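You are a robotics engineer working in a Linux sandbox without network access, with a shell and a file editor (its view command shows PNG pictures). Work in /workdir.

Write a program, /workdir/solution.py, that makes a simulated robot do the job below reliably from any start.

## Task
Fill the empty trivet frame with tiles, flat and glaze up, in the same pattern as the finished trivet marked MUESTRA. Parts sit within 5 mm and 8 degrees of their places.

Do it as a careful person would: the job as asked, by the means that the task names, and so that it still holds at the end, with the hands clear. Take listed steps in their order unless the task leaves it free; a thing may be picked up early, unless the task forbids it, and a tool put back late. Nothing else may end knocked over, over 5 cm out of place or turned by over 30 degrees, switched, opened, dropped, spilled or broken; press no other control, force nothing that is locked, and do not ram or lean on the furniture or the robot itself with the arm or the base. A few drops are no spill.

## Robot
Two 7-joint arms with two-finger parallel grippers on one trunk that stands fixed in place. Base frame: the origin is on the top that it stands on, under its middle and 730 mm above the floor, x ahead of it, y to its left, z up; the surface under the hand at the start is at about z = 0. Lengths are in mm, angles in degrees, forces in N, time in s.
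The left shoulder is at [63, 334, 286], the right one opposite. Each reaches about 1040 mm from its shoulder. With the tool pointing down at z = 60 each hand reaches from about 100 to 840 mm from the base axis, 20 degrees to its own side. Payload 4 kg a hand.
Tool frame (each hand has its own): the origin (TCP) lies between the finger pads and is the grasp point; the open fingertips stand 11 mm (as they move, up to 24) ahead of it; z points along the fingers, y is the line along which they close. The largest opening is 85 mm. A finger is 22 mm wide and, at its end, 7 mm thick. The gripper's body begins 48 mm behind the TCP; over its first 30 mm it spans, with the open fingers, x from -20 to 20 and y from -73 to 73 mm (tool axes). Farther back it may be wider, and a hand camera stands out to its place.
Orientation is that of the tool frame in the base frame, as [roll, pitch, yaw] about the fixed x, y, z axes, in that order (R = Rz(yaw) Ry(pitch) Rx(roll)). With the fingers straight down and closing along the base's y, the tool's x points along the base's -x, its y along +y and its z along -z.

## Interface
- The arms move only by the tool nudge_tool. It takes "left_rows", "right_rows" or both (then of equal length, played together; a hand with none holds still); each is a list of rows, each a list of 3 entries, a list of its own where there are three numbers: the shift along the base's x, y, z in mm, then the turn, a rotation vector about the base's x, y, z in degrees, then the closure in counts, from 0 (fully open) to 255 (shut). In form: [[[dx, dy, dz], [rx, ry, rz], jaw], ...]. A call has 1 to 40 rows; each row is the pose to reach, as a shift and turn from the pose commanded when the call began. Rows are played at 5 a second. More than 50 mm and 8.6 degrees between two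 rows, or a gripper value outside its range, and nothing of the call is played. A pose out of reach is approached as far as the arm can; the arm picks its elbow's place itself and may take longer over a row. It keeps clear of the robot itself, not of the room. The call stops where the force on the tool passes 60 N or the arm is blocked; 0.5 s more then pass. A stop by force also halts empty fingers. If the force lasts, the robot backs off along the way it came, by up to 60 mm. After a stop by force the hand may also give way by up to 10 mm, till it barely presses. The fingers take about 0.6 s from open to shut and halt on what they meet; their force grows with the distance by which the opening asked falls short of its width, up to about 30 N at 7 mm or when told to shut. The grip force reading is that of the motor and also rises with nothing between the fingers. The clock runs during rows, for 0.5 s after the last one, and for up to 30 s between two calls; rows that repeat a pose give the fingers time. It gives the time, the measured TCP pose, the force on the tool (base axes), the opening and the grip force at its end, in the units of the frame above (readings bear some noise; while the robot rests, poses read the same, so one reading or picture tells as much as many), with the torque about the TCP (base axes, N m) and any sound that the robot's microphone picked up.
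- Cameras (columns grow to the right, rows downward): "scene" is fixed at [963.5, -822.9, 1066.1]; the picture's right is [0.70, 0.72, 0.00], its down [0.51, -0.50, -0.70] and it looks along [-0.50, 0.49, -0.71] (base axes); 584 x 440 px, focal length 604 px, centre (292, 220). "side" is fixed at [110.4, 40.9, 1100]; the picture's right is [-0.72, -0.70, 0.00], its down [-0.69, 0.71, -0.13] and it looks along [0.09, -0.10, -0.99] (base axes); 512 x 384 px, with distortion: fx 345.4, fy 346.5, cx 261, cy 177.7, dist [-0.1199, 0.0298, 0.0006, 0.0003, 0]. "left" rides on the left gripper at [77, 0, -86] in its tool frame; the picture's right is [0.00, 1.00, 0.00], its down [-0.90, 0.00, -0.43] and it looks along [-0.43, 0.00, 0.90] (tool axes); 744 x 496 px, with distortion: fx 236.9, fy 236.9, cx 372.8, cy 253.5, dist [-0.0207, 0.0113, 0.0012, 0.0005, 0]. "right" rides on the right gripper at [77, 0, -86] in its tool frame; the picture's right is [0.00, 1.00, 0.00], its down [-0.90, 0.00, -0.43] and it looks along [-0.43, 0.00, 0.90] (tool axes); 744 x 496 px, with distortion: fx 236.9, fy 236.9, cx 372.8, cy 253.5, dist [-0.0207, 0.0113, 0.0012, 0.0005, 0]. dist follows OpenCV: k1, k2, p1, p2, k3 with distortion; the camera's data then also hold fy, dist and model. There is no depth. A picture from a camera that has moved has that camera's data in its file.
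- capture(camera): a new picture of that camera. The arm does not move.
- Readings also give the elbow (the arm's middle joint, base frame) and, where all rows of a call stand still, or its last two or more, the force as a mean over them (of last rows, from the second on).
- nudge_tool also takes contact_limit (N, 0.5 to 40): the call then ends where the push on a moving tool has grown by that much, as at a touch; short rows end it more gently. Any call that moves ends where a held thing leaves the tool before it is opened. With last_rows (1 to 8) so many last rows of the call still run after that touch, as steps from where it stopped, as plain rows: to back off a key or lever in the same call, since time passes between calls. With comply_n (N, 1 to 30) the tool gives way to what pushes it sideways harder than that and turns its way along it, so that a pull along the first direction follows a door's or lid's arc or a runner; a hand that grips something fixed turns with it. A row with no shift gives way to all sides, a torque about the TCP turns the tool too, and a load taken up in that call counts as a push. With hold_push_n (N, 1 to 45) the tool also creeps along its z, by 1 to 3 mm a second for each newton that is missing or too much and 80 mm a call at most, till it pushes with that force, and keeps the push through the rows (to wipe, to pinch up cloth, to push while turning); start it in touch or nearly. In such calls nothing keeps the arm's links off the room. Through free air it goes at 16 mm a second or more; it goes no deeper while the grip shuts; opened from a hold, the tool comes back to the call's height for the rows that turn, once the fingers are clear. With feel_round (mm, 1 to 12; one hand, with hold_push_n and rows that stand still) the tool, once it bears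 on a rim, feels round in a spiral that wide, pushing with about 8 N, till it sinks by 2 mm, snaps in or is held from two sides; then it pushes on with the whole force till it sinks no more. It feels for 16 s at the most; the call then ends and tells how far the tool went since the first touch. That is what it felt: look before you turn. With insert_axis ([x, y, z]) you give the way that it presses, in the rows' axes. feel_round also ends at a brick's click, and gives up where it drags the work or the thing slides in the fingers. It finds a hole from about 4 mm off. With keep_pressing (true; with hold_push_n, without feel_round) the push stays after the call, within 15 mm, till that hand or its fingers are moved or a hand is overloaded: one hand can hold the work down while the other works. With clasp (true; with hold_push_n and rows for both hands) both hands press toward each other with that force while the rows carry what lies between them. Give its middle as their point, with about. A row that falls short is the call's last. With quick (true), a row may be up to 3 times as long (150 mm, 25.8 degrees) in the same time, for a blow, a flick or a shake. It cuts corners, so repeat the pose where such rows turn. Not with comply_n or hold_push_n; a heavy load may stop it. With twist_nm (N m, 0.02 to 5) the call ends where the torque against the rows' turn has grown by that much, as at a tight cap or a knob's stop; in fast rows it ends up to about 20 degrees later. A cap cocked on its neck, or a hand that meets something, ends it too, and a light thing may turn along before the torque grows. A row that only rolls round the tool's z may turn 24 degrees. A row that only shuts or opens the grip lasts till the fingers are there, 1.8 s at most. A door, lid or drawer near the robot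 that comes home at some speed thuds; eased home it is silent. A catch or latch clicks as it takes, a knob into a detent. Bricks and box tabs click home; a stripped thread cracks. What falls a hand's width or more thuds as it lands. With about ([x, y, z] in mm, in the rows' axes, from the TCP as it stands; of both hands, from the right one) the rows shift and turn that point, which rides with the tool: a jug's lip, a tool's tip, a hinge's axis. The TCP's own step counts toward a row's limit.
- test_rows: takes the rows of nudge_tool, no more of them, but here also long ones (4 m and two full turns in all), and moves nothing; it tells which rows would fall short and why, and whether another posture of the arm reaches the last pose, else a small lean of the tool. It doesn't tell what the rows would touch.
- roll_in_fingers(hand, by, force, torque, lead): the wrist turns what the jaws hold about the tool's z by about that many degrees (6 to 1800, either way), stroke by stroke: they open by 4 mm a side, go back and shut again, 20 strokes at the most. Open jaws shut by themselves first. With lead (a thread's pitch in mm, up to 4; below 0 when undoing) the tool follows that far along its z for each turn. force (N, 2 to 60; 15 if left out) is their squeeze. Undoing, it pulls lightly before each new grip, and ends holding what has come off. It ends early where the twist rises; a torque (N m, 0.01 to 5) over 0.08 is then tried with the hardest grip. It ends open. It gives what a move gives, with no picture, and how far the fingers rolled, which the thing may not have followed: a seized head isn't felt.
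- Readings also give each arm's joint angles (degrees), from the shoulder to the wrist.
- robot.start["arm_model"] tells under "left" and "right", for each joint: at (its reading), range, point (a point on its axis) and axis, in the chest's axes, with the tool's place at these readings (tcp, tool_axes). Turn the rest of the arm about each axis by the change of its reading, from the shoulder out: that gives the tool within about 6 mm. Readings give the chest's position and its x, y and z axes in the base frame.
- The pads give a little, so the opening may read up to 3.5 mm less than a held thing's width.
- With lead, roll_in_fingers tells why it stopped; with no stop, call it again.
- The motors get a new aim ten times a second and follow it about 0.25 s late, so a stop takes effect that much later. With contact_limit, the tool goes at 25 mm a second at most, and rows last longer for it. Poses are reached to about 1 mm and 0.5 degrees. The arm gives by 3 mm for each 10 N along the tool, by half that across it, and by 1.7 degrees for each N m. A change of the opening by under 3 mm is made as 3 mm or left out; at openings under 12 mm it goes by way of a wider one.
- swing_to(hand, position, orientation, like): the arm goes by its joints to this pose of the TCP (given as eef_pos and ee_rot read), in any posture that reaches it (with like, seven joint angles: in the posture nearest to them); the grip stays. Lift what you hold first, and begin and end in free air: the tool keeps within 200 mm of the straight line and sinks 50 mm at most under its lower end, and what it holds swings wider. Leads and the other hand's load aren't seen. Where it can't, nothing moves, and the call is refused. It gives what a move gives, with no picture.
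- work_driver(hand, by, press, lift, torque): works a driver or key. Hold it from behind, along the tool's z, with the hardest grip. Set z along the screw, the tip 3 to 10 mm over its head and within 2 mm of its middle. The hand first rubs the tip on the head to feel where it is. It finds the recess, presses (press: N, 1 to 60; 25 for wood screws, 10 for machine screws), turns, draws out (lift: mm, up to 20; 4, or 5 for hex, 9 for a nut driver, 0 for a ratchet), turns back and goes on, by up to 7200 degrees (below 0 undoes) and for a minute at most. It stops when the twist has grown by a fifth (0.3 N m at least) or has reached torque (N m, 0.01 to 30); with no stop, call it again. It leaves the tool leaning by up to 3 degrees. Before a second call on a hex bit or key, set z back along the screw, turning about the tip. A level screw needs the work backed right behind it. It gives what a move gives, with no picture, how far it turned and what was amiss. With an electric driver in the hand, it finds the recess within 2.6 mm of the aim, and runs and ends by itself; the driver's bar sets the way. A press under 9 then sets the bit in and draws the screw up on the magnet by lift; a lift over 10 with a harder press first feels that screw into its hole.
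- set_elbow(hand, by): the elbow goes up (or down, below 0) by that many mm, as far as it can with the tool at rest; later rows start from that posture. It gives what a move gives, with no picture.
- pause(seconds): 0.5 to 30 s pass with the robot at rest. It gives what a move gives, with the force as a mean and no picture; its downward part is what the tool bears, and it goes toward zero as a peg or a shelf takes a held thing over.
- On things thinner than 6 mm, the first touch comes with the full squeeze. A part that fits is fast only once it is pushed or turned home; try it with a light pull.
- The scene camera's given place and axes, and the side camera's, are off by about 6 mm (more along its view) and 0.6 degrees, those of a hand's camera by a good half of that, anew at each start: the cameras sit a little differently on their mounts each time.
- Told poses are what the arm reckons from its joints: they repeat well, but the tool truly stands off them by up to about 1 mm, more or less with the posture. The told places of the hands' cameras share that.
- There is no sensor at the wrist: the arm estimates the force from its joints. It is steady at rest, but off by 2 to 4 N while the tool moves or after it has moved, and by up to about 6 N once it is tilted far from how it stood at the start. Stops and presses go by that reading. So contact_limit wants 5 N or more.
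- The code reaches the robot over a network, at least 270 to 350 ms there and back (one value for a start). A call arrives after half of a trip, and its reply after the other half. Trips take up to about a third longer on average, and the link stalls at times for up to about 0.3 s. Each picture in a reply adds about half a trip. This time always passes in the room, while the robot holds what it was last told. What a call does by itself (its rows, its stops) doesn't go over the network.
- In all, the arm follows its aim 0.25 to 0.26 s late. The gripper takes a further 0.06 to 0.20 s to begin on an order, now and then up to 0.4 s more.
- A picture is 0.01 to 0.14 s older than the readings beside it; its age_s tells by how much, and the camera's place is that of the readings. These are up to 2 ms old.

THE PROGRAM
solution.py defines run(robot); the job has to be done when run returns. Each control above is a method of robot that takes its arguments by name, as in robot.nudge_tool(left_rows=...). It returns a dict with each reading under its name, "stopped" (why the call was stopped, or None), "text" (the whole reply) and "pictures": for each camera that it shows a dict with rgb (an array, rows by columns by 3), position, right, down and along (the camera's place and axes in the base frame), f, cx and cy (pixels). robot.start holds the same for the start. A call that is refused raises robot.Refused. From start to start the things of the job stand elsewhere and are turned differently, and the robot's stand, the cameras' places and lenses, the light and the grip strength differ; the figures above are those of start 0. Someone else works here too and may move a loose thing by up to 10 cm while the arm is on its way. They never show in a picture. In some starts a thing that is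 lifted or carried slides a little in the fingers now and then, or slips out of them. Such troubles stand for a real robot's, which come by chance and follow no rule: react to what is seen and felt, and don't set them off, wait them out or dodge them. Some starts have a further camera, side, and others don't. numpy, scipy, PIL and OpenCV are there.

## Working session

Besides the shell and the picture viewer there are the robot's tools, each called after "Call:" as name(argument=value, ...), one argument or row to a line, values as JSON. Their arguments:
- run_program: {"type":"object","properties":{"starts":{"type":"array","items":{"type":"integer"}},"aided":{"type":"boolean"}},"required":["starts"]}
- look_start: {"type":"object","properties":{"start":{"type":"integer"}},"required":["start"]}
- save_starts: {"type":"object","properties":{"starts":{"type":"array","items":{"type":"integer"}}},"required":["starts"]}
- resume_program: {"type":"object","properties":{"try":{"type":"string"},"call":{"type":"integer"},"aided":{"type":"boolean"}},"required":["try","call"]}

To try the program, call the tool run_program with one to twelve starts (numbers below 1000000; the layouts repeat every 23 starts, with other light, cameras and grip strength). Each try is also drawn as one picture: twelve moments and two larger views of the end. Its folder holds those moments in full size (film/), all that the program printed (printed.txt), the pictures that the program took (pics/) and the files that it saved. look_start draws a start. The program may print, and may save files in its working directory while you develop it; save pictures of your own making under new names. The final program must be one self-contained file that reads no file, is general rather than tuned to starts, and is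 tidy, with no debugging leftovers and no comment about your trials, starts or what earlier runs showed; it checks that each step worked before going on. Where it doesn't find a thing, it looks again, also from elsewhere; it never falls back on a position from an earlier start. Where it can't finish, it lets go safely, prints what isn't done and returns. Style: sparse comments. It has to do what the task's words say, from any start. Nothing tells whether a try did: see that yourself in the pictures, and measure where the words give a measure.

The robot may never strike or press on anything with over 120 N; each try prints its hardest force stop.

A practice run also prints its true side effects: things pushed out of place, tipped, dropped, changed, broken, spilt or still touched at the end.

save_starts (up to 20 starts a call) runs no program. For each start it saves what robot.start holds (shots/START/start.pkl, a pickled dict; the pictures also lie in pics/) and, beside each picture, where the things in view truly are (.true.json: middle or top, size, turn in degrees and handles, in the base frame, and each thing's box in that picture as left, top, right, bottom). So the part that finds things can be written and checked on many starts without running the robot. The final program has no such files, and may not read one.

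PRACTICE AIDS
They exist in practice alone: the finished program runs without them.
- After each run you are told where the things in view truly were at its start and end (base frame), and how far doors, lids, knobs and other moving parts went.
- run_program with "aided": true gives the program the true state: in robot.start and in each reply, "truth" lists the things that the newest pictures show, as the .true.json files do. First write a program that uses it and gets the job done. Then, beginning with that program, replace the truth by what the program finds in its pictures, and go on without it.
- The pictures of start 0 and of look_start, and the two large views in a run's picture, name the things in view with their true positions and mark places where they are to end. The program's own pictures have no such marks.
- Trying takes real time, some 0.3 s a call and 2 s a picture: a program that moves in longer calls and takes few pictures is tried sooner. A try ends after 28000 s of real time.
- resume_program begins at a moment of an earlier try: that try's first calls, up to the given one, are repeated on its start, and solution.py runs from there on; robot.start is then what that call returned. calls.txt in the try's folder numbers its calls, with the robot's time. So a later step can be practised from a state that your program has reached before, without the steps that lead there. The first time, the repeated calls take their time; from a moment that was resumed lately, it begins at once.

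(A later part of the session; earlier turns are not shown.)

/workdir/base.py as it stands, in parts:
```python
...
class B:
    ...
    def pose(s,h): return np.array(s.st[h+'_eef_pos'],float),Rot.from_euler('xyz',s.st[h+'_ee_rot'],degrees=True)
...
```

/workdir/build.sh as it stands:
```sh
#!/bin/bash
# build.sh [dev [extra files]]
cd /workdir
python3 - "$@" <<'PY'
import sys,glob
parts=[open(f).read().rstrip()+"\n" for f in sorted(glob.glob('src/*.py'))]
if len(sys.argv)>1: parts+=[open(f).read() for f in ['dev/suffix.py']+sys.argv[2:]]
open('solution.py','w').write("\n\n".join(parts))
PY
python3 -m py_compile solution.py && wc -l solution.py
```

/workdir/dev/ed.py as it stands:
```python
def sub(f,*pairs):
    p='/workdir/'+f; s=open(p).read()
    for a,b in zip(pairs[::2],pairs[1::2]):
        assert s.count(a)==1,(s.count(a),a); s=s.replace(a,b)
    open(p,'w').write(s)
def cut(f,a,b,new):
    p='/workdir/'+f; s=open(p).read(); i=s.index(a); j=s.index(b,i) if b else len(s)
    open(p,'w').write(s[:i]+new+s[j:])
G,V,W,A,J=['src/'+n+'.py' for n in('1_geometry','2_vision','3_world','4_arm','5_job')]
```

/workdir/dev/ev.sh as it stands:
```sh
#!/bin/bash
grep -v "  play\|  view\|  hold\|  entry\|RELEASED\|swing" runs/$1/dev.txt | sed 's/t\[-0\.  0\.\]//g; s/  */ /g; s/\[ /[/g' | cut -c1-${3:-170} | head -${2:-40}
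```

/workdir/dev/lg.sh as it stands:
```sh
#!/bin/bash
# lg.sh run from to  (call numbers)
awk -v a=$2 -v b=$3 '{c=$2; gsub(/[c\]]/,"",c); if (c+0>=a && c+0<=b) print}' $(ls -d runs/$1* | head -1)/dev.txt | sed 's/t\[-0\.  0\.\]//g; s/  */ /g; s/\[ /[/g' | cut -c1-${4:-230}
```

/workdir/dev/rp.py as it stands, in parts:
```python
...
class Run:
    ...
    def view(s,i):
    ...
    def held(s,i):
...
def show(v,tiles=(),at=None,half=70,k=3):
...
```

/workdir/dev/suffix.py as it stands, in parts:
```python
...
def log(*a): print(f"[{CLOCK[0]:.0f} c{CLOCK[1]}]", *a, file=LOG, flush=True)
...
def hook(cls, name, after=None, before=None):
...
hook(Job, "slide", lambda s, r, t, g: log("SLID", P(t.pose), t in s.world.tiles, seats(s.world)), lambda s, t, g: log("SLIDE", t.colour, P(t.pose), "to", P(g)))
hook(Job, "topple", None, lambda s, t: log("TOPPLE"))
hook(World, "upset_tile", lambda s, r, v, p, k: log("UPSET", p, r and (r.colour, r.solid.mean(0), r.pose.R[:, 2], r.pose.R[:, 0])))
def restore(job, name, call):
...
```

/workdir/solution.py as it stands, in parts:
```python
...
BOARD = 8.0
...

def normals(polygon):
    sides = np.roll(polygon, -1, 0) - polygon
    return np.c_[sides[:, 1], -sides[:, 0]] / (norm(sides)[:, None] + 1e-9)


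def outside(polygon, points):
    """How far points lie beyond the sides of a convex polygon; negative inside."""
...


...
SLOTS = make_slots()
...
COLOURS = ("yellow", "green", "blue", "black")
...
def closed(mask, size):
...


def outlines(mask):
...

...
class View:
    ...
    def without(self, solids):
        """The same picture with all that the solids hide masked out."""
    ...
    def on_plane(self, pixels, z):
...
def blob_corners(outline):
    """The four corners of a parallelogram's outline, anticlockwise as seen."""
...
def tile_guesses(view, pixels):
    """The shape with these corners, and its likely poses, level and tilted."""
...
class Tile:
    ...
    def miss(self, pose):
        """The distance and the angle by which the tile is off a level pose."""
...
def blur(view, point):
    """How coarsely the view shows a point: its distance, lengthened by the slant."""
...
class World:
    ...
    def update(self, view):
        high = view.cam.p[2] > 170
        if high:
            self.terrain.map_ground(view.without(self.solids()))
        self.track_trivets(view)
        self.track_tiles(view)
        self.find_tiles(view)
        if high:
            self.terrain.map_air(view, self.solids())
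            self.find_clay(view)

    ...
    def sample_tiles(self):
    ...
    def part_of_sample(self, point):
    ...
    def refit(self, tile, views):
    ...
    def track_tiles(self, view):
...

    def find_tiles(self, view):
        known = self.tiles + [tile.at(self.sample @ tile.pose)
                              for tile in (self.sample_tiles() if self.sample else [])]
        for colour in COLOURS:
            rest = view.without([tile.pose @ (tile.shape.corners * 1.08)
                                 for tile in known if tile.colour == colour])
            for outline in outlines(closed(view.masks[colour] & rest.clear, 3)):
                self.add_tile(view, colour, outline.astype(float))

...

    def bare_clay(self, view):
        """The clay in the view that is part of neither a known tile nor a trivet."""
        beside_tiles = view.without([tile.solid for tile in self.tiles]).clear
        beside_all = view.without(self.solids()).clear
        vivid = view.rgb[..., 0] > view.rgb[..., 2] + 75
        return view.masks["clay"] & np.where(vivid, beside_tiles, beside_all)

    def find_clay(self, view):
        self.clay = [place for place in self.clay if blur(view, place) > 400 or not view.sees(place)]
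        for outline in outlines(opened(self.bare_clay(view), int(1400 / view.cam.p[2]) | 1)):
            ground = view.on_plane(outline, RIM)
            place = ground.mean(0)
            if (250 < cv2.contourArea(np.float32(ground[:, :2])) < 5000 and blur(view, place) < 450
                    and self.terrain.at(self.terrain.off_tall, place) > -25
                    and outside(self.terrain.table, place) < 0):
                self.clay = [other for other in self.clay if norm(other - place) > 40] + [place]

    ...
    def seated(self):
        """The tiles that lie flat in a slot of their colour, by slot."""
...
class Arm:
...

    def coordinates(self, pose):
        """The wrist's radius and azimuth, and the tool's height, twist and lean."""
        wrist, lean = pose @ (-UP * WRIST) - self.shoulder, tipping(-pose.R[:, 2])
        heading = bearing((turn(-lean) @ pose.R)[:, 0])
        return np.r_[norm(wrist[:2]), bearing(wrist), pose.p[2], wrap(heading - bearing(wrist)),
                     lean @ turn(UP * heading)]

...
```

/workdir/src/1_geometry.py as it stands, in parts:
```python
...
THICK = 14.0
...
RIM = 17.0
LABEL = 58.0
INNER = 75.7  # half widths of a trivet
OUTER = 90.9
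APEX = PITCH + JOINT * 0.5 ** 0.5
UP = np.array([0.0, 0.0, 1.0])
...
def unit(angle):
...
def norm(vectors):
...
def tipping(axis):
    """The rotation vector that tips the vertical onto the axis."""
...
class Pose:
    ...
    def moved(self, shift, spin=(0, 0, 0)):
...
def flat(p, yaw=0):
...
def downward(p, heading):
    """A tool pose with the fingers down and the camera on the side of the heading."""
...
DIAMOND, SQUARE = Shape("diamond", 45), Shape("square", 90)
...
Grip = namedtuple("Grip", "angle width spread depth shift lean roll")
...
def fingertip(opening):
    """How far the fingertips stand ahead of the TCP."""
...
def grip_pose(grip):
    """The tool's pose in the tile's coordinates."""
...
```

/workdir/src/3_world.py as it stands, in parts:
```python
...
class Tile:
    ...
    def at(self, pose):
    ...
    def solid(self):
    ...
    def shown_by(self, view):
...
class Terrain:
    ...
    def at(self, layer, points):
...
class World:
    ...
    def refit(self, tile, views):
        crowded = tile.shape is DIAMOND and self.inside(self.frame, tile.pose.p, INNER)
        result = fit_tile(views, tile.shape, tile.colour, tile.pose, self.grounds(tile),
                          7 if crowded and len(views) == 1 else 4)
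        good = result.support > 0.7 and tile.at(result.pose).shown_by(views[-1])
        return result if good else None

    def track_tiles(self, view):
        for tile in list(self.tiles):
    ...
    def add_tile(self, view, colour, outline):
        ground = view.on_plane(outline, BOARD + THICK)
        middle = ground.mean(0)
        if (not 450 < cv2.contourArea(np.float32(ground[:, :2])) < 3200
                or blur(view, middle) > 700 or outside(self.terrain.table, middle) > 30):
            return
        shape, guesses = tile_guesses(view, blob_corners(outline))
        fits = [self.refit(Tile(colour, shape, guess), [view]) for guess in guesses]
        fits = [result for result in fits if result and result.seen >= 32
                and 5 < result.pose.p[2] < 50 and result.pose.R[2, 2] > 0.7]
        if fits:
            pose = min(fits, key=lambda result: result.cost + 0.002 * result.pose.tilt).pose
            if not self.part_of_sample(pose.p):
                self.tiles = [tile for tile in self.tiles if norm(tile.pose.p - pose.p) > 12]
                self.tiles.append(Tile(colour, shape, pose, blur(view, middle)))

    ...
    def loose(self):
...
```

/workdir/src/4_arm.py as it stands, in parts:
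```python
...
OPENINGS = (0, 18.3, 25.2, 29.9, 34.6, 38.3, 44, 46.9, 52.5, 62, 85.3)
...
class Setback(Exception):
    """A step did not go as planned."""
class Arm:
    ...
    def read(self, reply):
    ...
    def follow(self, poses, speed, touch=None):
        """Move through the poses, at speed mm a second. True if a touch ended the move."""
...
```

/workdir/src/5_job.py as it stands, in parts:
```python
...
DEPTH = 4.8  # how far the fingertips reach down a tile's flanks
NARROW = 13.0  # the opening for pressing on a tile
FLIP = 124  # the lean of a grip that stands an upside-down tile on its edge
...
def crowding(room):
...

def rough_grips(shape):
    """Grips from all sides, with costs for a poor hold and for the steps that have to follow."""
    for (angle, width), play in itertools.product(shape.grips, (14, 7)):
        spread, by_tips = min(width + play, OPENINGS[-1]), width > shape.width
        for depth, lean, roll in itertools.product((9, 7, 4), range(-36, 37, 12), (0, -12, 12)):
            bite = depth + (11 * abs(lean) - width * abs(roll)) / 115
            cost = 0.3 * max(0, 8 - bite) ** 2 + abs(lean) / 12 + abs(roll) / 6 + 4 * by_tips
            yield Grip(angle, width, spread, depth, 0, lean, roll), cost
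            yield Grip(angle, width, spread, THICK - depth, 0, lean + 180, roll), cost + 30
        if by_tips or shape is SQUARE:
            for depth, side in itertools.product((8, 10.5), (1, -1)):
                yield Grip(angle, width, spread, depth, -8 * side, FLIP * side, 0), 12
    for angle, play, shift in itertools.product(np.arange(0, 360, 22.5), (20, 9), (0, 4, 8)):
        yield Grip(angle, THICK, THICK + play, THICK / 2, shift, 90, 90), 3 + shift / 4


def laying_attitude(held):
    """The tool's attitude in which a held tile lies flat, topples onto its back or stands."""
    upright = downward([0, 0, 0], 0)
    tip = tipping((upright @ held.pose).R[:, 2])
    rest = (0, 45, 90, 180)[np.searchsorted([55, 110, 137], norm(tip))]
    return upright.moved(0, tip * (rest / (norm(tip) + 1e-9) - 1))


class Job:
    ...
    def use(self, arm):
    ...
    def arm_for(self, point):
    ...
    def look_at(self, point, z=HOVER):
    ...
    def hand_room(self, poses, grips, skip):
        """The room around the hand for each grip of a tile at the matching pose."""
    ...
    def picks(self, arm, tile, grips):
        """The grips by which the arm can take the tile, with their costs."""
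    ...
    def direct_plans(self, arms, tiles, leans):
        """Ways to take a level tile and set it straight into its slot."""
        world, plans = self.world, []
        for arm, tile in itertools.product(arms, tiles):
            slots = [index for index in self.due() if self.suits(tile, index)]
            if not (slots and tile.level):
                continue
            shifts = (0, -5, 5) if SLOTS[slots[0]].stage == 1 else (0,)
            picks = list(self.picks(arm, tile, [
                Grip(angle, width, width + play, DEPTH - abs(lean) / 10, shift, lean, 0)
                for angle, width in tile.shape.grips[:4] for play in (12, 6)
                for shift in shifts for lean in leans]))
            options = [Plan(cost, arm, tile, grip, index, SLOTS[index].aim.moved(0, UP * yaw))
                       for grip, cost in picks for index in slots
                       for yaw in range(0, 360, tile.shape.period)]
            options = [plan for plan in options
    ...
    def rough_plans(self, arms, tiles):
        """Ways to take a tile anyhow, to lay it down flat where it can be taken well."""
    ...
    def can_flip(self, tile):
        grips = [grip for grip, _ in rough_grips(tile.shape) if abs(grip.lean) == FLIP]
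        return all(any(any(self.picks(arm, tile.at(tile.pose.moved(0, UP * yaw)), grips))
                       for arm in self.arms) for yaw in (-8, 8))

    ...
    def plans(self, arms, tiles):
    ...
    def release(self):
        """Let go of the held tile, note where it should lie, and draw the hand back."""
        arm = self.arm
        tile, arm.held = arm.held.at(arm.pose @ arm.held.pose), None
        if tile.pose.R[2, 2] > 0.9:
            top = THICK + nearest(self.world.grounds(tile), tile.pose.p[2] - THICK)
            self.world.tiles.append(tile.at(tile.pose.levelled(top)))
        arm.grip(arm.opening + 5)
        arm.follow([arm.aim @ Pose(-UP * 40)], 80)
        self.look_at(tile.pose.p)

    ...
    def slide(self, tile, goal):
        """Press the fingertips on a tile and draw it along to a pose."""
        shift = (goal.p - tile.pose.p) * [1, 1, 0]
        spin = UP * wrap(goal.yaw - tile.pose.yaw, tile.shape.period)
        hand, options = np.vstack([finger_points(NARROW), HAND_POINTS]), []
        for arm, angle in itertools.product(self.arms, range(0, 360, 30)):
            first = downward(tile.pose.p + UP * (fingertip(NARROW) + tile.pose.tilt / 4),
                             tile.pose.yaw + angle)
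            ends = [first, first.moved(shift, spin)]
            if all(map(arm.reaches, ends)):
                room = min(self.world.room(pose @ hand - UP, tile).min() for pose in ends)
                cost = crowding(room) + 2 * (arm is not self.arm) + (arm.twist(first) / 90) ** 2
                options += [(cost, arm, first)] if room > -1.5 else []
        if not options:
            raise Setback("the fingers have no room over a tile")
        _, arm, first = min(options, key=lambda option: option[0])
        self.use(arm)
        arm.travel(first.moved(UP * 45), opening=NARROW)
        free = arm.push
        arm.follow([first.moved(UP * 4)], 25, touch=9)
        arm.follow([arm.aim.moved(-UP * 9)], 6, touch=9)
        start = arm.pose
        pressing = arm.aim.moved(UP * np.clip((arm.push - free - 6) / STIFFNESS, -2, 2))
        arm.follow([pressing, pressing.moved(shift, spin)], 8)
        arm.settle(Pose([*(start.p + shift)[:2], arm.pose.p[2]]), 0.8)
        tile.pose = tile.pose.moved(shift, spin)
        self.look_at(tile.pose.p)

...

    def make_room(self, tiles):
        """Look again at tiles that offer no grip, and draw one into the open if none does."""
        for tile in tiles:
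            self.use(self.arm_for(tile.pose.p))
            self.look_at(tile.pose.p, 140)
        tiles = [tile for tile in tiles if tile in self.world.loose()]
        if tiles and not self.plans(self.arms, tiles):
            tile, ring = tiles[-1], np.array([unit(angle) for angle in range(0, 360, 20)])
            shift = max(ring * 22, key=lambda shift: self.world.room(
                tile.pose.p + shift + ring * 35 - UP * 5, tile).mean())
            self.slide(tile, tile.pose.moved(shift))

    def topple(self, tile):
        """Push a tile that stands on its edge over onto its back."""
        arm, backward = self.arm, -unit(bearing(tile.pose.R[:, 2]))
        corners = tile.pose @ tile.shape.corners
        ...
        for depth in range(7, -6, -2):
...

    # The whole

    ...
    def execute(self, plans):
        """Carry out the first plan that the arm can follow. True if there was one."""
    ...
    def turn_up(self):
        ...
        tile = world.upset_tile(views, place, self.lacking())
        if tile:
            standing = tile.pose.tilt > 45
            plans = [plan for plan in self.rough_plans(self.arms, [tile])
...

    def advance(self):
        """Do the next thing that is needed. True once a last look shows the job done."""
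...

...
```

Call:
resume_program(
  try="011_start7",
  call=430,
)

```text
start 7: the program ran to its end; ended at 1342 s after 253 calls; force stops 0; side effects: none; picture: runs/016_start7/film.png
truly, at the start (base frame, mm): empty trivet frame middle [231.0, -190.0, 9.0], turned -80.0 degrees; green diamond tile middle [170.0, 14.0, 13.0], turned 98.0 degrees; yellow diamond tile middle [351.0, -387.0, 15.0], turned -89.0 degrees; green diamond tile middle [432.0, -333.0, 15.0], turned 178.0 degrees; yellow diamond tile middle [351.0, -3.0, 15.0], turned -95.0 degrees; green diamond tile middle [363.0, 159.0, 15.0], turned 78.0 degrees; yellow diamond tile middle [190.0, -572.0, 15.0], turned 142.0 degrees; green diamond tile middle [304.0, -464.0, 15.0], turned 8.0 degrees; yellow diamond tile middle [248.0, 15.0, 15.0], turned 21.0 degrees; blue square tile middle [254.0, 107.0, 15.0], turned -43.0 degrees; blue square tile middle [437.0, 102.0, 15.0], turned -15.0 degrees; blue square tile middle [122.0, -477.0, 7.0], turned 150.0 degrees; blue square tile middle [334.0, -591.0, 14.0], turned -142.0 degrees; cut tile board middle [315.0, -455.0, 4.0], turned -90.0 degrees; black diamond tile middle [279.0, -387.0, 15.0], turned -96.0 degrees; black diamond tile middle [423.0, -3.0, 15.0], turned -97.0 degrees
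truly, at the end (base frame, mm): empty trivet frame middle [230.0, -190.0, 9.0], turned -80.0 degrees; green diamond tile middle [209.0, -155.0, 17.0], turned 123.0 degrees; yellow diamond tile middle [270.0, -199.0, 17.0], turned -13.0 degrees; yellow diamond tile middle [222.0, -229.0, 17.0], turned -104.0 degrees; green diamond tile middle [195.0, -212.0, 17.0], turned 33.0 degrees; yellow diamond tile middle [239.0, -151.0, 17.0], turned -102.0 degrees; yellow diamond tile middle [241.0, -80.0, 7.0], turned -9.0 degrees; blue square tile middle [169.0, -146.0, 17.0], turned -80.0 degrees; blue square tile middle [186.0, -252.0, 17.0], turned -80.0 degrees; blue square tile middle [275.0, -128.0, 17.0], turned -80.0 degrees; blue square tile middle [293.0, -234.0, 17.0], turned 10.0 degrees; cut tile board middle [315.0, -455.0, 4.0], turned -90.0 degrees; black diamond tile middle [279.0, -387.0, 15.0], turned -96.0 degrees; orange t-shirt middle [427.0, 358.0, 37.0], its own corners (two of the hem, then the upper outer ends) [[359.0, 356.0, 8.0], [415.0, 360.0, 8.0], [459.0, 263.0, 7.0], [372.0, 435.0, 7.0]], the middle of its top edge [530.0, 347.0, 8.0], 21% lying open; small wash basket middle [430.0, 348.0, 33.0], turned -90.0 degrees
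Trying again: the fingers did not close on the tile's flanks
Not done: 1 of the 12 places lack a seated tile. Not found: a yellow diamond.
t [1341.7, 250] cpu 63 worst [2.6 0.8]
```

```bash
cd /workdir && dev/ev.sh 016_start7 22 220; dev/lg.sh 016_start7 27 36 200
```

```text
[758 c19] SURVEY ['a yellow diamond'] bgybgybgybgy [487. -184.9 0. ] y-3.8 
[781 c27] UPSET [210.4 -91.2 17. ] ('yellow', array([206.3, -90.8, 16.3]), array([0.1, -0.8, -0.5]), array([-1. , 0.1, -0.3]))
[781 c27] TOPPLE
[812 c39] UPSET [207.7 -83. 17. ] ('yellow', array([202.9, -82.7, 8.4]), array([0., 0., -1.]), array([-1. , 0.2, -0. ]))
[812 c40] TAKE right yellow [202.9 -82.7 1.4] y170.4 t[0. -0.] [-90. 78.2 85.2 10. 0. 180. 12. ] slot None cost 96.3
[826 c44] SETBACK take the fingers did not close on the tile's flanks
[859 c59] UPSET [237.8 -78.3 17. ] ('yellow', array([240.1, -79.7, 8.2]), array([0., -0., -1.]), array([1. , -0.2, 0. ]))
[902 c78] SURVEY ['a yellow diamond'] bgybgybgybgy [487.3 -184.5 0. ] y-3.9 
[923 c86] UPSET [242.9 -79.7 17. ] ('yellow', array([240. , -79.8, 8.1]), array([0., -0., -1.]), array([-1. , 0.2, -0. ]))
[971 c105] SURVEY ['a yellow diamond'] bgybgybgybgy [486.8 -184.9 0. ] y-3.9 
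[996 c113] UPSET [242.3 -76.1 17. ] ('yellow', array([240. , -80. , 9.1]), array([0., -0., -1.]), array([-1. , 0.2, -0. ]))
[1043 c132] SURVEY ['a yellow diamond'] bgybgybgybgy [486.8 -184.6 0. ] y-3.8 
[1067 c140] UPSET [244.6 -79.1 17. ] ('yellow', array([239.4, -79.8, 8.2]), array([0., -0., -1.]), array([1. , -0.2, 0. ]))
[1108 c159] SURVEY ['a yellow diamond'] bgybgybgybgy [487. -184.8 0. ] y-3.9 
[1128 c167] UPSET [242. -79.3 17. ] ('yellow', array([239.7, -79.1, 9.3]), array([0., -0., -1.]), array([1. , -0.2, 0. ]))
[1175 c186] SURVEY ['a yellow diamond'] bgybgybgybgy [487.2 -184.8 0. ] y-3.9 
[1201 c194] UPSET [242.5 -75.8 17. ] ('yellow', array([240.7, -79. , 8.3]), array([0., 0., -1.]), array([-1. , 0.2, -0. ]))
[1245 c213] SURVEY ['a yellow diamond'] bgybgybgybgy [487.4 -184.6 0. ] y-3.7 
[1267 c221] UPSET [244.9 -79.9 17. ] ('yellow', array([239.7, -79.7, 7.8]), array([0., -0., -1.]), array([1. , -0.2, 0. ]))
[1310 c240] SURVEY ['a yellow diamond'] bgybgybgybgy [486.9 -184.4 0. ] y-3.9 
[1330 c248] UPSET [242.1 -79.9 17. ] ('yellow', array([238.7, -80.2, 7.9]), array([0., -0., -1.]), array([-1. , 0.2, -0. ]))
[781 c27] view 10 frame [229.8 -190.4 0. ] y9.3 n 13 seated 11 clay[204.3 -85.8]
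[781 c27] UPSET [210.4 -91.2 17. ] ('yellow', array([206.3, -90.8, 16.3]), array([0.1, -0.8, -0.5]), array([-1. , 0.1, -0.3]))
[781 c27] TOPPLE
[787 c28] play r 7 [225. -113. 83.7] e [0.9 0.1 -0.4] [0.1 0.1 -0.1] F -0.5 op 0.0 J3/7 [-45.7, -87.1] 
[792 c29] play r 21 [219.2 -73.4 43.7] e [0.7 0.4 0. ] [0.1 0.1 0.1] F -0.9 op 0.0 J3/7 [-36.1, -99.0] 
[794 c30] play r 4 [219.2 -73.4 100. ] e [-0. -0.1 0.3] [0.1 0. 0.1] F 0.0 op 0.0 J3/7 [-47.9, -87.5] 
[795 c31] play r 1 [184.6 -80.5 100. ] e [0.5 0. 0.3] [0. -0.1 0.1] F -0.5 op 85.2 J3/7 [-49.2, -91.5] 
[795 c32] view 11 frame [230.1 -190.5 0. ] y9.6 n 13 seated 11 clay[207.7 -83. ]
[798 c33] play r 8 [217.2 -94.7 100. ] e [0.9 0.1 0.1] [0.3 -0. -0.1] F -0.3 op 85.2 J3/7 [-31.7, -130.5] 
[798 c34] view 12 frame [230.5 -190. 0. ] y9.5 n 13 seated 11 clay[206.3 -84.9]
[804 c35] play r 20 [200.1 -84.1 100. ] e [0.4 0.6 0.2] [0.1 -0.1 0.2] F -1.0 op 85.2 J3/7 [-74.4, -15.4] 
[806 c36] play r 8 [193. -80.2 100. ] e [-0.1 0.4 0.2] [0.1 0.2 0.2] F 0.3 op 85.2 J3/7 [-86.4, 35.8] 
```

```bash
cd /workdir && python3 - <<'EOF'
exec(open('dev/ed.py').read())
cut(J,'    def topple(','    # The whole','')
cut(J,'def rough_grips(','def laying_attitude','''def flank_grips(shape):
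    """Grips from above and below, with costs for a poor hold and for the steps to follow."""
    for (angle, width), play in itertools.product(shape.grips, (14, 7)):
        spread, by_tips = min(width + play, OPENINGS[-1]), width > shape.width
        for depth, lean, roll in itertools.product((9, 7, 4), range(-36, 37, 12), (0, -12, 12)):
            bite = depth + (11 * abs(lean) - width * abs(roll)) / 115
            cost = 0.3 * max(0, 8 - bite) ** 2 + abs(lean) / 12 + abs(roll) / 6 + 4 * by_tips
            if bite > 2.5:
                yield Grip(angle, width, spread, depth, 0, lean, roll), cost
                yield Grip(angle, width, spread, THICK - depth, 0, lean + 180, roll), cost + 30
        if by_tips or shape is SQUARE:
            for depth, side in itertools.product((8, 10.5), (1, -1)):
                yield Grip(angle, width, spread, depth, -8 * side, FLIP * side, 0), 12


def face_grips(span):
    for angle, play, shift in itertools.product(np.arange(0, 360, 22.5), (16, 7), (0, 4, 8)):
        yield Grip(angle, THICK, round(span) + play, THICK / 2, shift, 90, 90), shift / 2


def rough_grips(tile):
    """The tile as the closing fingers will turn it, and its grips with their costs."""
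    if tile.pose.tilt <= STANDING:
        return tile, dict(flank_grips(tile.shape))
    tip, middle = tipping(tile.pose.R[:, 2]), tile.pose @ Pose(-UP * THICK / 2)
    upright = middle.moved(0, tip * (90 / norm(tip) - 1)) @ Pose(UP * THICK / 2)
    return tile.at(upright), dict(face_grips(np.ptp(tile.solid @ upright.R[:, 2])))


''')
sub(G,'LABEL = 58.0\n','LABEL = 58.0\nSTANDING = 46.0  # the tilt from which a tile counts as being on its edge\n')
sub(W,'''5 < result.pose.p[2] < 50 and result.pose.R[2, 2] > 0.7]''','''5 < result.pose.p[2] < 50 and result.pose.tilt < STANDING]''',
'''        good = result.support > 0.7 and tile.at(result.pose).shown_by(views[-1])
''','''        good = result.support > 0.7 and tile.at(result.pose).shown_by(views[-1])
        good = good and result.pose.tilt < STANDING
''')
sub(W,''' and result.seen >= 32
                and 5 < result.pose.p[2] < 50 and result.pose.tilt < STANDING]''',''' and result.seen >= 32
                and 5 < result.pose.p[2] < 50]''',
'''        good = result.support > 0.7 and tile.at(result.pose).shown_by(views[-1])
        good = good and result.pose.tilt < STANDING
        return result if good else None
''','''        good = result.support > 0.7 and result.pose.tilt < STANDING
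        return result if good and tile.at(result.pose).shown_by(views[-1]) else None
''')
sub(J,'''        for arm, tile in itertools.product(arms, tiles):
            grips = {grip: cost for grip, cost in rough_grips(tile.shape)
                     if (tile.pose @ grip_pose(grip)).R[2, 2] < -0.5}
            for grip, cost in self.picks(arm, tile, grips):
''','''        for arm, (tile, grips) in itertools.product(arms, map(rough_grips, tiles)):
            from_above = [grip for grip in grips if (tile.pose @ grip_pose(grip)).R[2, 2] < -0.5]
            for grip, cost in self.picks(arm, tile, from_above):
''','for grip, _ in rough_grips(tile.shape) if','for grip, _ in flank_grips(tile.shape) if',
'''        for arm, angle in itertools.product(self.arms, range(0, 360, 30)):
            first = downward(tile.pose.p + UP * (fingertip(NARROW) + tile.pose.tilt / 4),
                             tile.pose.yaw + angle)
''','''        top = tile.solid.mean(0)
        top[2] = min(top[2] + THICK / 2 + tile.pose.tilt / 4, tile.solid[:, 2].max())
        for arm, angle in itertools.product(self.arms, range(0, 360, 30)):
            first = downward(top + UP * fingertip(NARROW), tile.pose.yaw + angle)
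''')
cut(J,'    def make_room(','    # The whole','''    def draw_out(self, tile):
        """Draw a hemmed-in tile to where the fingers have room at its flanks."""
        world, options = self.world, []
        outline = tile.pose @ (tile.shape.points - UP * THICK / 2)
        outline[:, 2] -= THICK / 2 - 3
        level = flat(tile.solid.mean(0) + UP * THICK / 2, tile.pose.yaw)
        grips = [Grip(angle, width, width + 8, DEPTH, 0, 0, 0) for angle, width in tile.shape.grips[:4]]
        least = min(0, world.room(outline, tile).min()) - 1
        for angle in range(0, 360, 20):
            for length in range(5, 46, 5):
                shift = unit(angle) * length
                if world.room(outline + shift, tile).min() < least:
                    break
                room = self.hand_room([level.moved(shift)] * 4, grips, tile).max()
                options.append((crowding(room) + length / 20, shift))
        if not options:
            raise Setback("a tile is hemmed in on all sides")
        self.slide(tile, tile.pose.moved(min(options, key=lambda option: option[0])[1]))

    def make_room(self, tiles):
        """Look again at tiles that offer no grip, and draw one out if still none does."""
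        for tile in tiles:
            self.use(self.arm_for(tile.pose.p))
            self.look_at(tile.pose.p, 140)
        tiles = [tile for tile in tiles if tile in self.world.loose()]
        if tiles and not self.plans(self.arms, tiles):
            self.draw_out(tiles[-1])

''')
cut(J,'''        if tile:
            standing''','    def advance','''        if tile and not self.execute(self.rough_plans(self.arms, [tile])):
            self.draw_out(tile)

''')
sub('dev/suffix.py','hook(Job, "topple", None, lambda s, t: log("TOPPLE"))\n','')
EOF
./build.sh dev /tmp/x.py
```

```text
1801 solution.py
```

Call:
resume_program(
  try="011_start7",
  call=430,
)

```text
start 7: the program ran to its end; ended at 887 s after 73 calls; force stops 0; side effects: trivet tile7 is still touched; picture: runs/017_start7/film.png
truly, at the start (base frame, mm): empty trivet frame middle [231.0, -190.0, 9.0], turned -80.0 degrees; green diamond tile middle [170.0, 14.0, 13.0], turned 98.0 degrees; yellow diamond tile middle [351.0, -387.0, 15.0], turned -89.0 degrees; green diamond tile middle [432.0, -333.0, 15.0], turned 178.0 degrees; yellow diamond tile middle [351.0, -3.0, 15.0], turned -95.0 degrees; green diamond tile middle [363.0, 159.0, 15.0], turned 78.0 degrees; yellow diamond tile middle [190.0, -572.0, 15.0], turned 142.0 degrees; green diamond tile middle [304.0, -464.0, 15.0], turned 8.0 degrees; yellow diamond tile middle [248.0, 15.0, 15.0], turned 21.0 degrees; blue square tile middle [254.0, 107.0, 15.0], turned -43.0 degrees; blue square tile middle [437.0, 102.0, 15.0], turned -15.0 degrees; blue square tile middle [122.0, -477.0, 7.0], turned 150.0 degrees; blue square tile middle [334.0, -591.0, 14.0], turned -142.0 degrees; cut tile board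 middle [315.0, -455.0, 4.0], turned -90.0 degrees; black diamond tile middle [279.0, -387.0, 15.0], turned -96.0 degrees; black diamond tile middle [423.0, -3.0, 15.0], turned -97.0 degrees
truly, at the end (base frame, mm): empty trivet frame middle [231.0, -190.0, 9.0], turned -80.0 degrees; green diamond tile middle [209.0, -155.0, 17.0], turned 123.0 degrees; yellow diamond tile middle [270.0, -199.0, 17.0], turned -13.0 degrees; green diamond tile middle [266.0, -168.0, 17.0], turned -147.0 degrees; yellow diamond tile middle [222.0, -229.0, 17.0], turned -103.0 degrees; green diamond tile middle [195.0, -212.0, 17.0], turned 33.0 degrees; yellow diamond tile middle [239.0, -151.0, 17.0], turned -102.0 degrees; green diamond tile middle [253.0, -226.0, 17.0], turned 123.0 degrees; yellow diamond tile middle [205.0, -75.0, 38.0], turned -15.0 degrees; blue square tile middle [169.0, -146.0, 17.0], turned -80.0 degrees; blue square tile middle [186.0, -252.0, 17.0], turned -80.0 degrees; blue square tile middle [275.0, -128.0, 17.0], turned -81.0 degrees; blue square tile middle [293.0, -234.0, 17.0], turned 10.0 degrees; star tile board middle [316.0, 69.0, 4.0], turned -91.0 degrees; black diamond tile middle [423.0, -1.0, 15.0], turned -98.0 degrees; finished trivet middle [490.0, -185.0, 28.0], turned -94.0 degrees
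Trying again: the fingers did not close on the tile's flanks
Traceback (most recent call last):
  File "solution.py", line 1791, in run
    job.work(); job.finish()
    ~~~~~~~~^^
  File "solution.py", line 1800, in work
    def work(job): restore(job, STATE, 0); _work(job)
                                           ~~~~~^^^^^
  File "solution.py", line 1699, in work
    if self.advance():
       ~~~~~~~~~~~~^^
  File "solution.py", line 1755, in new
    try: r = old(self, *a, **k)
             ~~~^^^^^^^^^^^^^^^
  File "solution.py", line 1685, in advance
    self.turn_up()
    ~~~~~~~~~~~~^^
  File "solution.py", line 1670, in turn_up
    if tile and not self.execute(self.rough_plans(self.arms, [tile])):
                    ~~~~~~~~~~~~^^^^^^^^^^^^^^^^^^^^^^^^^^^^^^^^^^^^^
  File "solution.py", line 1656, in execute
    self.insert(plan) if plan.aim else self.lay_aside()
                                       ~~~~~~~~~~~~~~^^
  File "solution.py", line 1755, in new
    try: r = old(self, *a, **k)
             ~~~^^^^^^^^^^^^^^^
  File "solution.py", line 1479, in lay_aside
    self.look_while_holding()
    ~~~~~~~~~~~~~~~~~~~~~~~^^
  File "solution.py", line 1436, in look_while_holding
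    if arm.sees_held_glaze():
       ^^^^^^^^^^^^^^^^^^^
AttributeError: 'Arm' object has no attribute 'sees_held_glaze'
1670, in turn_up
    if tile and not self.execute(self.rough_plans(self.arms, [tile])):
                    ~~~~~~~~~~~~^^^^^^^^^^^^^^^^^^^^^^^^^^^^^^^^^^^^^
  File "solution.py", line 1656, in execute
    self.insert(plan) if plan.aim else self.lay_aside()
                                       ~~~~~~~~~~~~~~^^
  File "solution.py", line 1755, in new
    try: r = old(self, *a, **k)
             ~~~^^^^^^^^^^^^^^^
  File "solution.py", line 1479, in lay_aside
    self.look_while_holding()
    ~~~~~~~~~~~~~~~~~~~~~~~^^
  File "solution.py", line 1436, in look_while_holding
    if arm.sees_held_glaze():
       ^^^^^^^^^^^^^^^^^^^
AttributeError: 'Arm' object has no attribute 'sees_held_glaze'

t [885.8, 70] cpu 19 worst [2.8 1. ]
```

```bash
cd /workdir && dev/ev.sh 017_start7 22 220; sed -n '/^430\|^ *430/,+45p' runs/016_start7/calls.txt | cut -c1-60 | tail -16
```

```text
[761 c19] SURVEY ['a yellow diamond', 'a yellow diamond', 'a yellow diamond'] bgybgybgybgy [487. -184.9 0. ] y-3.8 
[783 c27] UPSET [210.4 -91.3 17. ] ('yellow', array([205.6, -91.3, 16.6]), array([0.1, -0.8, -0.5]), array([-1. , 0.1, -0.3]))
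[783 c28] TAKE right yellow [206.6 -98.2 16.6] y-171.3 t[-89. -13.7] [247.5 14. 44. 7. 4. 90. 90. ] slot None cost 13.5
[798 c32] SETBACK take the fingers did not close on the tile's flanks
[833 c47] UPSET [204. -81.5 17. ] ('yellow', array([203.9, -82.4, 8.7]), array([0., 0., -1.]), array([1. , -0.3, 0. ]))
[833 c47] SLIDE yellow [203.9 -82.4 1.7] y-15.0 t[0. -0.] to [205.7 -72.5 1.7] y-15.0 t[0. -0.]
[853 c55] SLID [205.7 -72.5 1.7] y-15.0 t[0. -0.] False 0:[-0.2 -0.4]-0.2 1:[-0.1 -0.1]+0.5 2:[-0.2 1.1]+1.0 3:[0.1 -0.4]+0.2 4:[-0.1 0. ]+0.1 6:[0.6 -0.3]+0.3 7:[0.3 -0.2]+0.2 8:[-0.9 0.8]-0.9 9:[0.1 -0.2]+0.1 10:[1.3 0
[870 c62] UPSET [206.6 -73.1 17. ] ('yellow', array([204.3, -74.9, 8.4]), array([0., -0., -1.]), array([-1. , 0.3, -0. ]))
[870 c63] TAKE right yellow [204.3 -74.9 1.4] y164.7 t[-0. -0.] [-22.5 29.9 36.9 7. 0. 180. 0. ] slot None cost 46.2
[886 c70] Traceback (most recent call last):
 File "solution.py", line 1791, in run
 job.work(); job.finish()
 ~~~~~~~~^^
 File "solution.py", line 1800, in work
 def work(job): restore(job, STATE, 0); _work(job)
 ~~~~~^^^^^
 File "solution.py", line 1699, in work
 if self.advance():
 ~~~~~~~~~~~~^^
 File "solution.py", line 1755, in new
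 try: r = old(self, *a, **k)
 ~~~^^^^^^^^^^^^^^^
460 781.0 s capture
461 787.0 s nudge_tool
462 792.0 s nudge_tool
463 793.7 s nudge_tool
464 795.2 s nudge_tool
465 795.6 s capture
466 798.4 s nudge_tool
467 798.7 s capture
468 803.9 s nudge_tool
469 806.4 s nudge_tool
470 806.9 s capture
471 811.5 s nudge_tool
472 811.8 s capture
473 815.7 s test_rows
474 817.2 s nudge_tool
475 820.8 s nudge_tool
```

```bash
cd /workdir && dev/lg.sh 017_start7 28 33 200; grep "view" runs/017_start7/dev.txt | head -19 | grep -o "view [0-9]* \|seated [0-9]*\|[-+~]yellow\[[^]]*\]\( y[^]]*\]\)\?" | tr '\n' ' ' | sed 's/view/\nview/g; s/t\[-0.  0.\]//g; s/  */ /g'; cat > /tmp/a.py <<'EOF'
exec(open('dev/rp.py').read())
r=Run('017_start7')
cv2.imwrite('v/a.png',np.hstack([show(r.view(i),r.tiles(i+1),[230,-190,20],90,3) for i in (0,1,5)]))
EOF
python3 /tmp/a.py
```

```text
[783 c28] TAKE right yellow [206.6 -98.2 16.6] y-171.3 t[-89. -13.7] [247.5 14. 44. 7. 4. 90. 90. ] slot None cost 13.5
[792 c29] play r 17 [206.1 -91.2 90. ] e [-0.3 0.1 -0.6] [0.1 0.3 -0.1] F -0.4 op 43.6 J3/7 [-88.6, 55.7] 
[795 c30] play r 10 [206.1 -91.2 44.5] e [-0.4 -0.3 0.4] [0.1 0.2 0.2] F 0.8 op 43.6 J3/7 [-80.8, 50.7] 
[796 c31] play r 2 [206.1 -91.2 44.5] e [-0. -0.2 0.5] [0.1 0.2 0.2] F 1.3 op 0.0 J3/7 [-80.9, 50.7] 
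[798 c32] play r 2 [206.1 -91.2 44.5] e [-0. -0.2 0.5] [0.1 0.2 0.2] F 1.2 op 43.6 J3/7 [-80.9, 50.7] 
[798 c32] SETBACK take the fingers did not close on the tile's flanks
[800 c33] play r 4 [206.1 -91.2 100. ] e [0.1 0.2 0.1] [0.1 0.1 0.2] F 0.4 op 43.6 J3/7 [-90.0, 57.3] 

view 0 seated 6 +yellow[ 238.2 -150.4 24. ] y-101.0 +yellow[ 280.2 -197.5 35. ] y-134.7 t[43.5 7.2] 
view 1 seated 9 -yellow[ 280.6 -197.5 35. ] 
view 2 seated 9 
view 3 seated 9 
view 4 seated 9 
view 5 seated 9 
view 6 seated 9 
view 7 seated 9 
view 7 seated 9 +yellow[ 280.2 -197.5 35. ] y-134.7 t[43.5 7.2] 
view 7 seated 9 -yellow[ 280.2 -197.2 35. ] 
view 7 seated 9 
view 7 seated 9 
view 7 seated 9 
view 7 seated 9 
view 7 seated 9 
view 7 seated 9 
view 8 seated 9 
view 9 seated 9 
view 10 seated 9 
```

View /workdir/v/a.png

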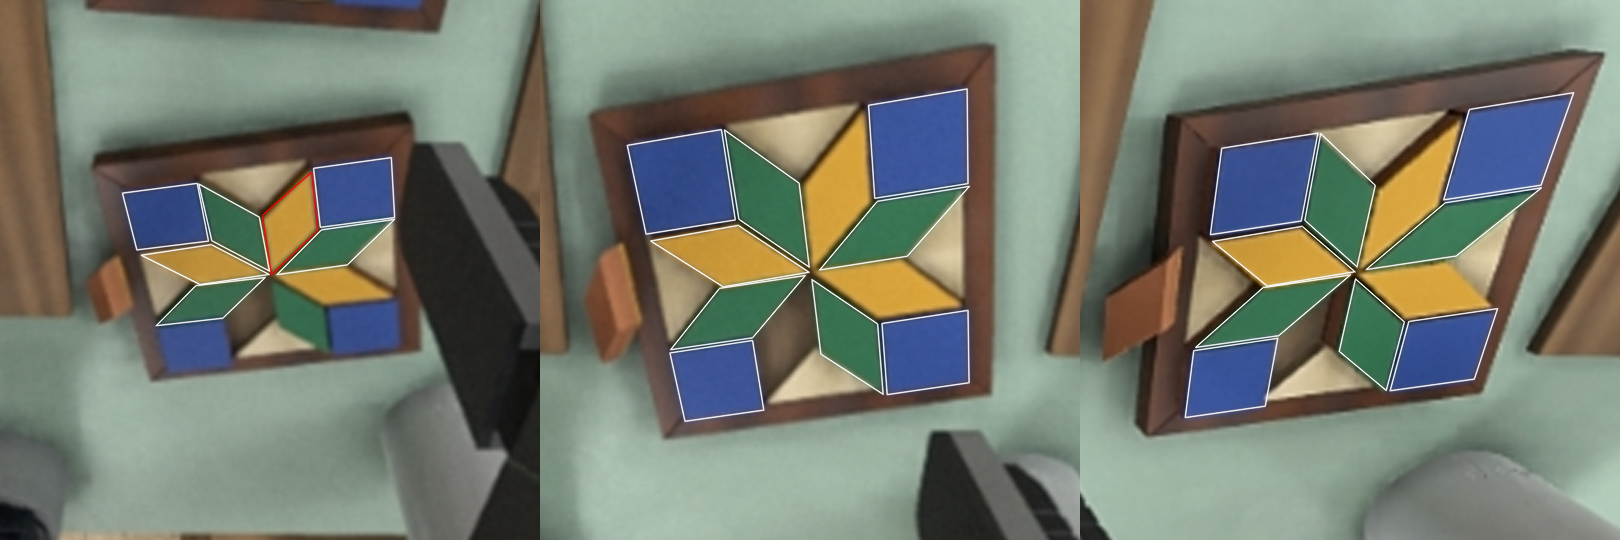

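```bash
cd /workdir && python3 - <<'EOF'
exec(open('dev/ed.py').read())
cut(W,'    def find_tiles(','    def bare_clay','''    def find_seated(self, view):
        for index in set(range(len(SLOTS))) - set(self.seated()):
            tile = Tile(self.pattern[index], SLOTS[index].shape, self.frame @ SLOTS[index].aim)
            if tile.shown_by(view) and all(tile.miss(other.pose)[0] > 12 for other in self.tiles):
                self.add_tile(view, tile.colour, tile.shape, [tile.pose])

    def find_tiles(self, view):
        known = self.tiles + [tile.at(self.sample @ tile.pose)
                              for tile in (self.sample_tiles() if self.sample else [])]
        for colour in COLOURS:
            rest = view.without([tile.pose @ (tile.shape.corners * 1.08)
                                 for tile in known if tile.colour == colour])
            for outline in outlines(closed(view.masks[colour] & rest.clear, 3)):
                ground = view.on_plane(outline, BOARD + THICK)
                if (450 < area(ground) < 3200 and blur(view, ground.mean(0)) < 700
                        and outside(self.terrain.table, ground.mean(0)) < 30):
                    self.add_tile(view, colour, *tile_guesses(view, blob_corners(outline)))

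    def add_tile(self, view, colour, shape, guesses):
        fits = [self.refit(Tile(colour, shape, guess), [view]) for guess in guesses]
        fits = [result for result in fits if result and result.seen >= 32
                and 5 < result.pose.p[2] < 50]
        if fits:
            pose = min(fits, key=lambda result: result.cost + 0.002 * result.pose.tilt).pose
            if not self.part_of_sample(pose.p):
                self.tiles = [tile for tile in self.tiles if norm(tile.pose.p - pose.p) > 12]
                self.tiles.append(Tile(colour, shape, pose, blur(view, pose.p)))

''')
sub(W,'''        self.track_tiles(view)
''','''        self.track_tiles(view)
        if self.frame_seen and self.pattern:
            self.find_seated(view)
''','250 < cv2.contourArea(np.float32(ground[:, :2])) < 5000','250 < area(ground) < 5000')
sub(G,'def normals(polygon):','''def area(outline):
    return cv2.contourArea(np.float32(outline[:, :2]))


def normals(polygon):''')
sub(A,'    def coordinates(self','''    def sees_held_glaze(self):
        return self.held.pose.R[2, 2] < -0.7

    def coordinates(self''')
sub(J,'(16, 7), (0, 4, 8)):','(20, 9), range(0, 9, 2)):','shift, 90, 90), shift / 2','shift, 90, 90), shift',
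'''    return tile.at(upright), dict(face_grips(np.ptp(tile.solid @ upright.R[:, 2])))
''','''    normal = upright.R[:, 2]
    overhang = -8 * tile.pose.R[2, 2] * normal
    return tile.at(upright.moved(overhang)), dict(face_grips(np.ptp(tile.solid @ normal)))
''')
EOF
./build.sh dev /tmp/x.py; python3 -m pyflakes solution.py 2>&1 | head -3; python3 -m pylint --version 2>&1 | head -1
cat > dev/attr.py <<'EOF'
import ast,builtins,sys,re
src=open('/workdir/solution.py').read().split('# ---------------------------------------------------------------- DEV')[0]
t=ast.parse(src)
defs={n.name for n in ast.walk(t) if isinstance(n,(ast.FunctionDef,ast.ClassDef))}
stores={n.attr for n in ast.walk(t) if isinstance(n,ast.Attribute) and isinstance(n.ctx,ast.Store)}|{n.id for n in ast.walk(t) if isinstance(n,ast.Name) and isinstance(n.ctx,ast.Store)}
args={n.arg for n in ast.walk(t) if isinstance(n,ast.arg)}|{(n.asname or n.name) for n in ast.walk(t) if isinstance(n,ast.alias)}
import numpy as np
ok=set(dir(np.ndarray)+dir(list)+dir(dict)+dir(str))
loads={n.attr for n in ast.walk(t) if isinstance(n,ast.Attribute) and isinstance(n.ctx,ast.Load) and not re.match(r'(np|cv2|itertools|Rotation|copy|self\.robot)\b',ast.unparse(n))}
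names={n.id for n in ast.walk(t) if isinstance(n,ast.Name) and isinstance(n.ctx,ast.Load)}
print('unknown attrs',loads-defs-stores-ok); print('unknown names',names-defs-stores-args-set(dir(builtins)))
print('unused',(defs|stores|args)-loads-names-{'__init__','__matmul__','_','run'})
print('long',[i+1 for i,l in enumerate(src.split('\n')) if len(l)>100])
EOF
mv dev/attr.py dev/chk.py; python3 dev/chk.py
```

```text
1815 solution.py
python3.13: No module named pyflakes
python3.13: No module named pylint
unknown attrs {'as_matrix', '_replace', 'elements', 'support'}
unknown names {'setback'}
unused set()
long [395, 474, 570, 586, 588, 858, 1068, 1104, 1318, 1441, 1472, 1510, 1624]
```

Call:
resume_program(
  try="011_start7",
  call=430,
)

```text
start 7: the program ran to its end; ended at 905 s after 94 calls; force stops 0; side effects: none; picture: runs/018_start7/film.png
truly, at the start (base frame, mm): empty trivet frame middle [231.0, -190.0, 9.0], turned -80.0 degrees; green diamond tile middle [170.0, 14.0, 13.0], turned 98.0 degrees; yellow diamond tile middle [351.0, -387.0, 15.0], turned -89.0 degrees; green diamond tile middle [432.0, -333.0, 15.0], turned 178.0 degrees; yellow diamond tile middle [351.0, -3.0, 15.0], turned -95.0 degrees; green diamond tile middle [363.0, 159.0, 15.0], turned 78.0 degrees; yellow diamond tile middle [190.0, -572.0, 15.0], turned 142.0 degrees; green diamond tile middle [304.0, -464.0, 15.0], turned 8.0 degrees; yellow diamond tile middle [248.0, 15.0, 15.0], turned 21.0 degrees; blue square tile middle [254.0, 107.0, 15.0], turned -43.0 degrees; blue square tile middle [437.0, 102.0, 15.0], turned -15.0 degrees; blue square tile middle [122.0, -477.0, 7.0], turned 150.0 degrees; blue square tile middle [334.0, -591.0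, 14.0], turned -142.0 degrees; cut tile board middle [315.0, -455.0, 4.0], turned -90.0 degrees; black diamond tile middle [279.0, -387.0, 15.0], turned -96.0 degrees; black diamond tile middle [423.0, -3.0, 15.0], turned -97.0 degrees
truly, at the end (base frame, mm): empty trivet frame middle [231.0, -190.0, 9.0], turned -80.0 degrees; green diamond tile middle [209.0, -155.0, 17.0], turned 123.0 degrees; yellow diamond tile middle [270.0, -199.0, 17.0], turned -13.0 degrees; green diamond tile middle [266.0, -168.0, 17.0], turned -147.0 degrees; yellow diamond tile middle [222.0, -229.0, 17.0], turned -103.0 degrees; green diamond tile middle [195.0, -212.0, 17.0], turned 33.0 degrees; yellow diamond tile middle [239.0, -151.0, 17.0], turned -102.0 degrees; green diamond tile middle [253.0, -227.0, 17.0], turned 123.0 degrees; yellow diamond tile middle [191.0, -180.0, 17.0], turned -13.0 degrees; blue square tile middle [169.0, -146.0, 17.0], turned -80.0 degrees; blue square tile middle [186.0, -252.0, 17.0], turned -80.0 degrees; blue square tile middle [275.0, -128.0, 17.0], turned -81.0 degrees; blue square tile middle [293.0, -234.0, 17.0], turned 10.0 degrees; cut tile board middle [315.0, -455.0, 4.0], turned -90.0 degrees; black diamond tile middle [279.0, -387.0, 15.0], turned -96.0 degrees; orange t-shirt middle [427.0, 358.0, 37.0], its own corners (two of the hem, then the upper outer ends) [[359.0, 356.0, 8.0], [415.0, 360.0, 8.0], [459.0, 263.0, 7.0], [372.0, 435.0, 7.0]], the middle of its top edge [530.0, 347.0, 8.0], 21% lying open
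Done: all tiles lie flat in the sample's pattern.
t [904.4, 91] cpu 13 worst [2.5 0.8]
```

```bash
cd /workdir && dev/ev.sh 018_start7 22 180
```

```text
[759 c19] SURVEY ['a yellow diamond'] bgybgybgybgy [487.2 -184.9 0. ] y-3.8 
[781 c27] UPSET [210.1 -91.1 17. ] ('yellow', array([206.6, -91. , 16.1]), array([0.2, -0.8, -0.6]), array([0.9, -0. , 0.3]))
[781 c28] TAKE right yellow [208.8 -102.3 16.1] y11.2 t[-88.3 -17.5] [67.5 14. 49. 7. 4. 90. 90. ] slot None cost 16.0
[830 c51] UPSET [212.9 -32.6 17. ] ('yellow', array([209.8, -31.6, 23. ]), array([-0. , -1. , 0.1]), array([0.9, -0. , 0.4]))
[830 c52] TAKE right yellow [209.6 -38.1 23. ] y-1.7 t[-90. 2.7] [67.5 14. 36. 7. 0. 90. 90. ] slot None cost 10.9
[869 c71] TAKE left yellow [209.7 -23.8 22. ] y18.6 [-22.5 29.9 41.9 4.8 0. 0. 0. ] slot 5 cost 2.9
```

```bash
cd /workdir && python3 - <<'EOF'
exec(open('dev/ed.py').read())
sub(J,'''        arm.follow([arm.aim @ Pose(-UP * 40)], 80)
''','''        arm.follow([arm.aim.moved(-arm.aim.R[:, 2] * [60, 60, 35])], 60)
''')
EOF
./build.sh dev /tmp/x.py
```

```text
1815 solution.py
```

Call:
resume_program(
  try="016_start7",
  call=464,
)

```text
start 7: the program ran to its end; ended at 1102 s after 140 calls; force stops 0; side effects: none; picture: runs/019_start7/film.png
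truly, at the start (base frame, mm): empty trivet frame middle [231.0, -190.0, 9.0], turned -80.0 degrees; green diamond tile middle [170.0, 14.0, 13.0], turned 98.0 degrees; yellow diamond tile middle [351.0, -387.0, 15.0], turned -89.0 degrees; green diamond tile middle [432.0, -333.0, 15.0], turned 178.0 degrees; yellow diamond tile middle [351.0, -3.0, 15.0], turned -95.0 degrees; green diamond tile middle [363.0, 159.0, 15.0], turned 78.0 degrees; yellow diamond tile middle [190.0, -572.0, 15.0], turned 142.0 degrees; green diamond tile middle [304.0, -464.0, 15.0], turned 8.0 degrees; yellow diamond tile middle [248.0, 15.0, 15.0], turned 21.0 degrees; blue square tile middle [254.0, 107.0, 15.0], turned -43.0 degrees; blue square tile middle [437.0, 102.0, 15.0], turned -15.0 degrees; blue square tile middle [122.0, -477.0, 7.0], turned 150.0 degrees; blue square tile middle [334.0, -591.0, 14.0], turned -142.0 degrees; cut tile board middle [315.0, -455.0, 4.0], turned -90.0 degrees; black diamond tile middle [279.0, -387.0, 15.0], turned -96.0 degrees; black diamond tile middle [423.0, -3.0, 15.0], turned -97.0 degrees
truly, at the end (base frame, mm): empty trivet frame middle [231.0, -190.0, 9.0], turned -80.0 degrees; green diamond tile middle [209.0, -155.0, 17.0], turned 123.0 degrees; yellow diamond tile middle [270.0, -199.0, 17.0], turned -13.0 degrees; green diamond tile middle [266.0, -168.0, 17.0], turned -147.0 degrees; yellow diamond tile middle [222.0, -229.0, 17.0], turned -104.0 degrees; green diamond tile middle [195.0, -212.0, 17.0], turned 33.0 degrees; yellow diamond tile middle [239.0, -151.0, 17.0], turned -102.0 degrees; green diamond tile middle [253.0, -227.0, 17.0], turned 123.0 degrees; yellow diamond tile middle [190.0, -180.0, 17.0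], turned -13.0 degrees; blue square tile middle [169.0, -146.0, 17.0], turned -80.0 degrees; blue square tile middle [186.0, -252.0, 17.0], turned -80.0 degrees; blue square tile middle [275.0, -128.0, 17.0], turned -81.0 degrees; blue square tile middle [293.0, -234.0, 17.0], turned 10.0 degrees; cut tile board middle [315.0, -455.0, 4.0], turned -90.0 degrees; black diamond tile middle [279.0, -387.0, 15.0], turned -96.0 degrees; orange t-shirt middle [427.0, 358.0, 37.0], its own corners (two of the hem, then the upper outer ends) [[359.0, 356.0, 8.0], [415.0, 360.0, 8.0], [459.0, 263.0, 7.0], [372.0, 435.0, 7.0]], the middle of its top edge [530.0, 347.0, 8.0], 21% lying open
Done: all tiles lie flat in the sample's pattern.
t [1101.4, 137] cpu 26 worst [2.6 0.9]
```

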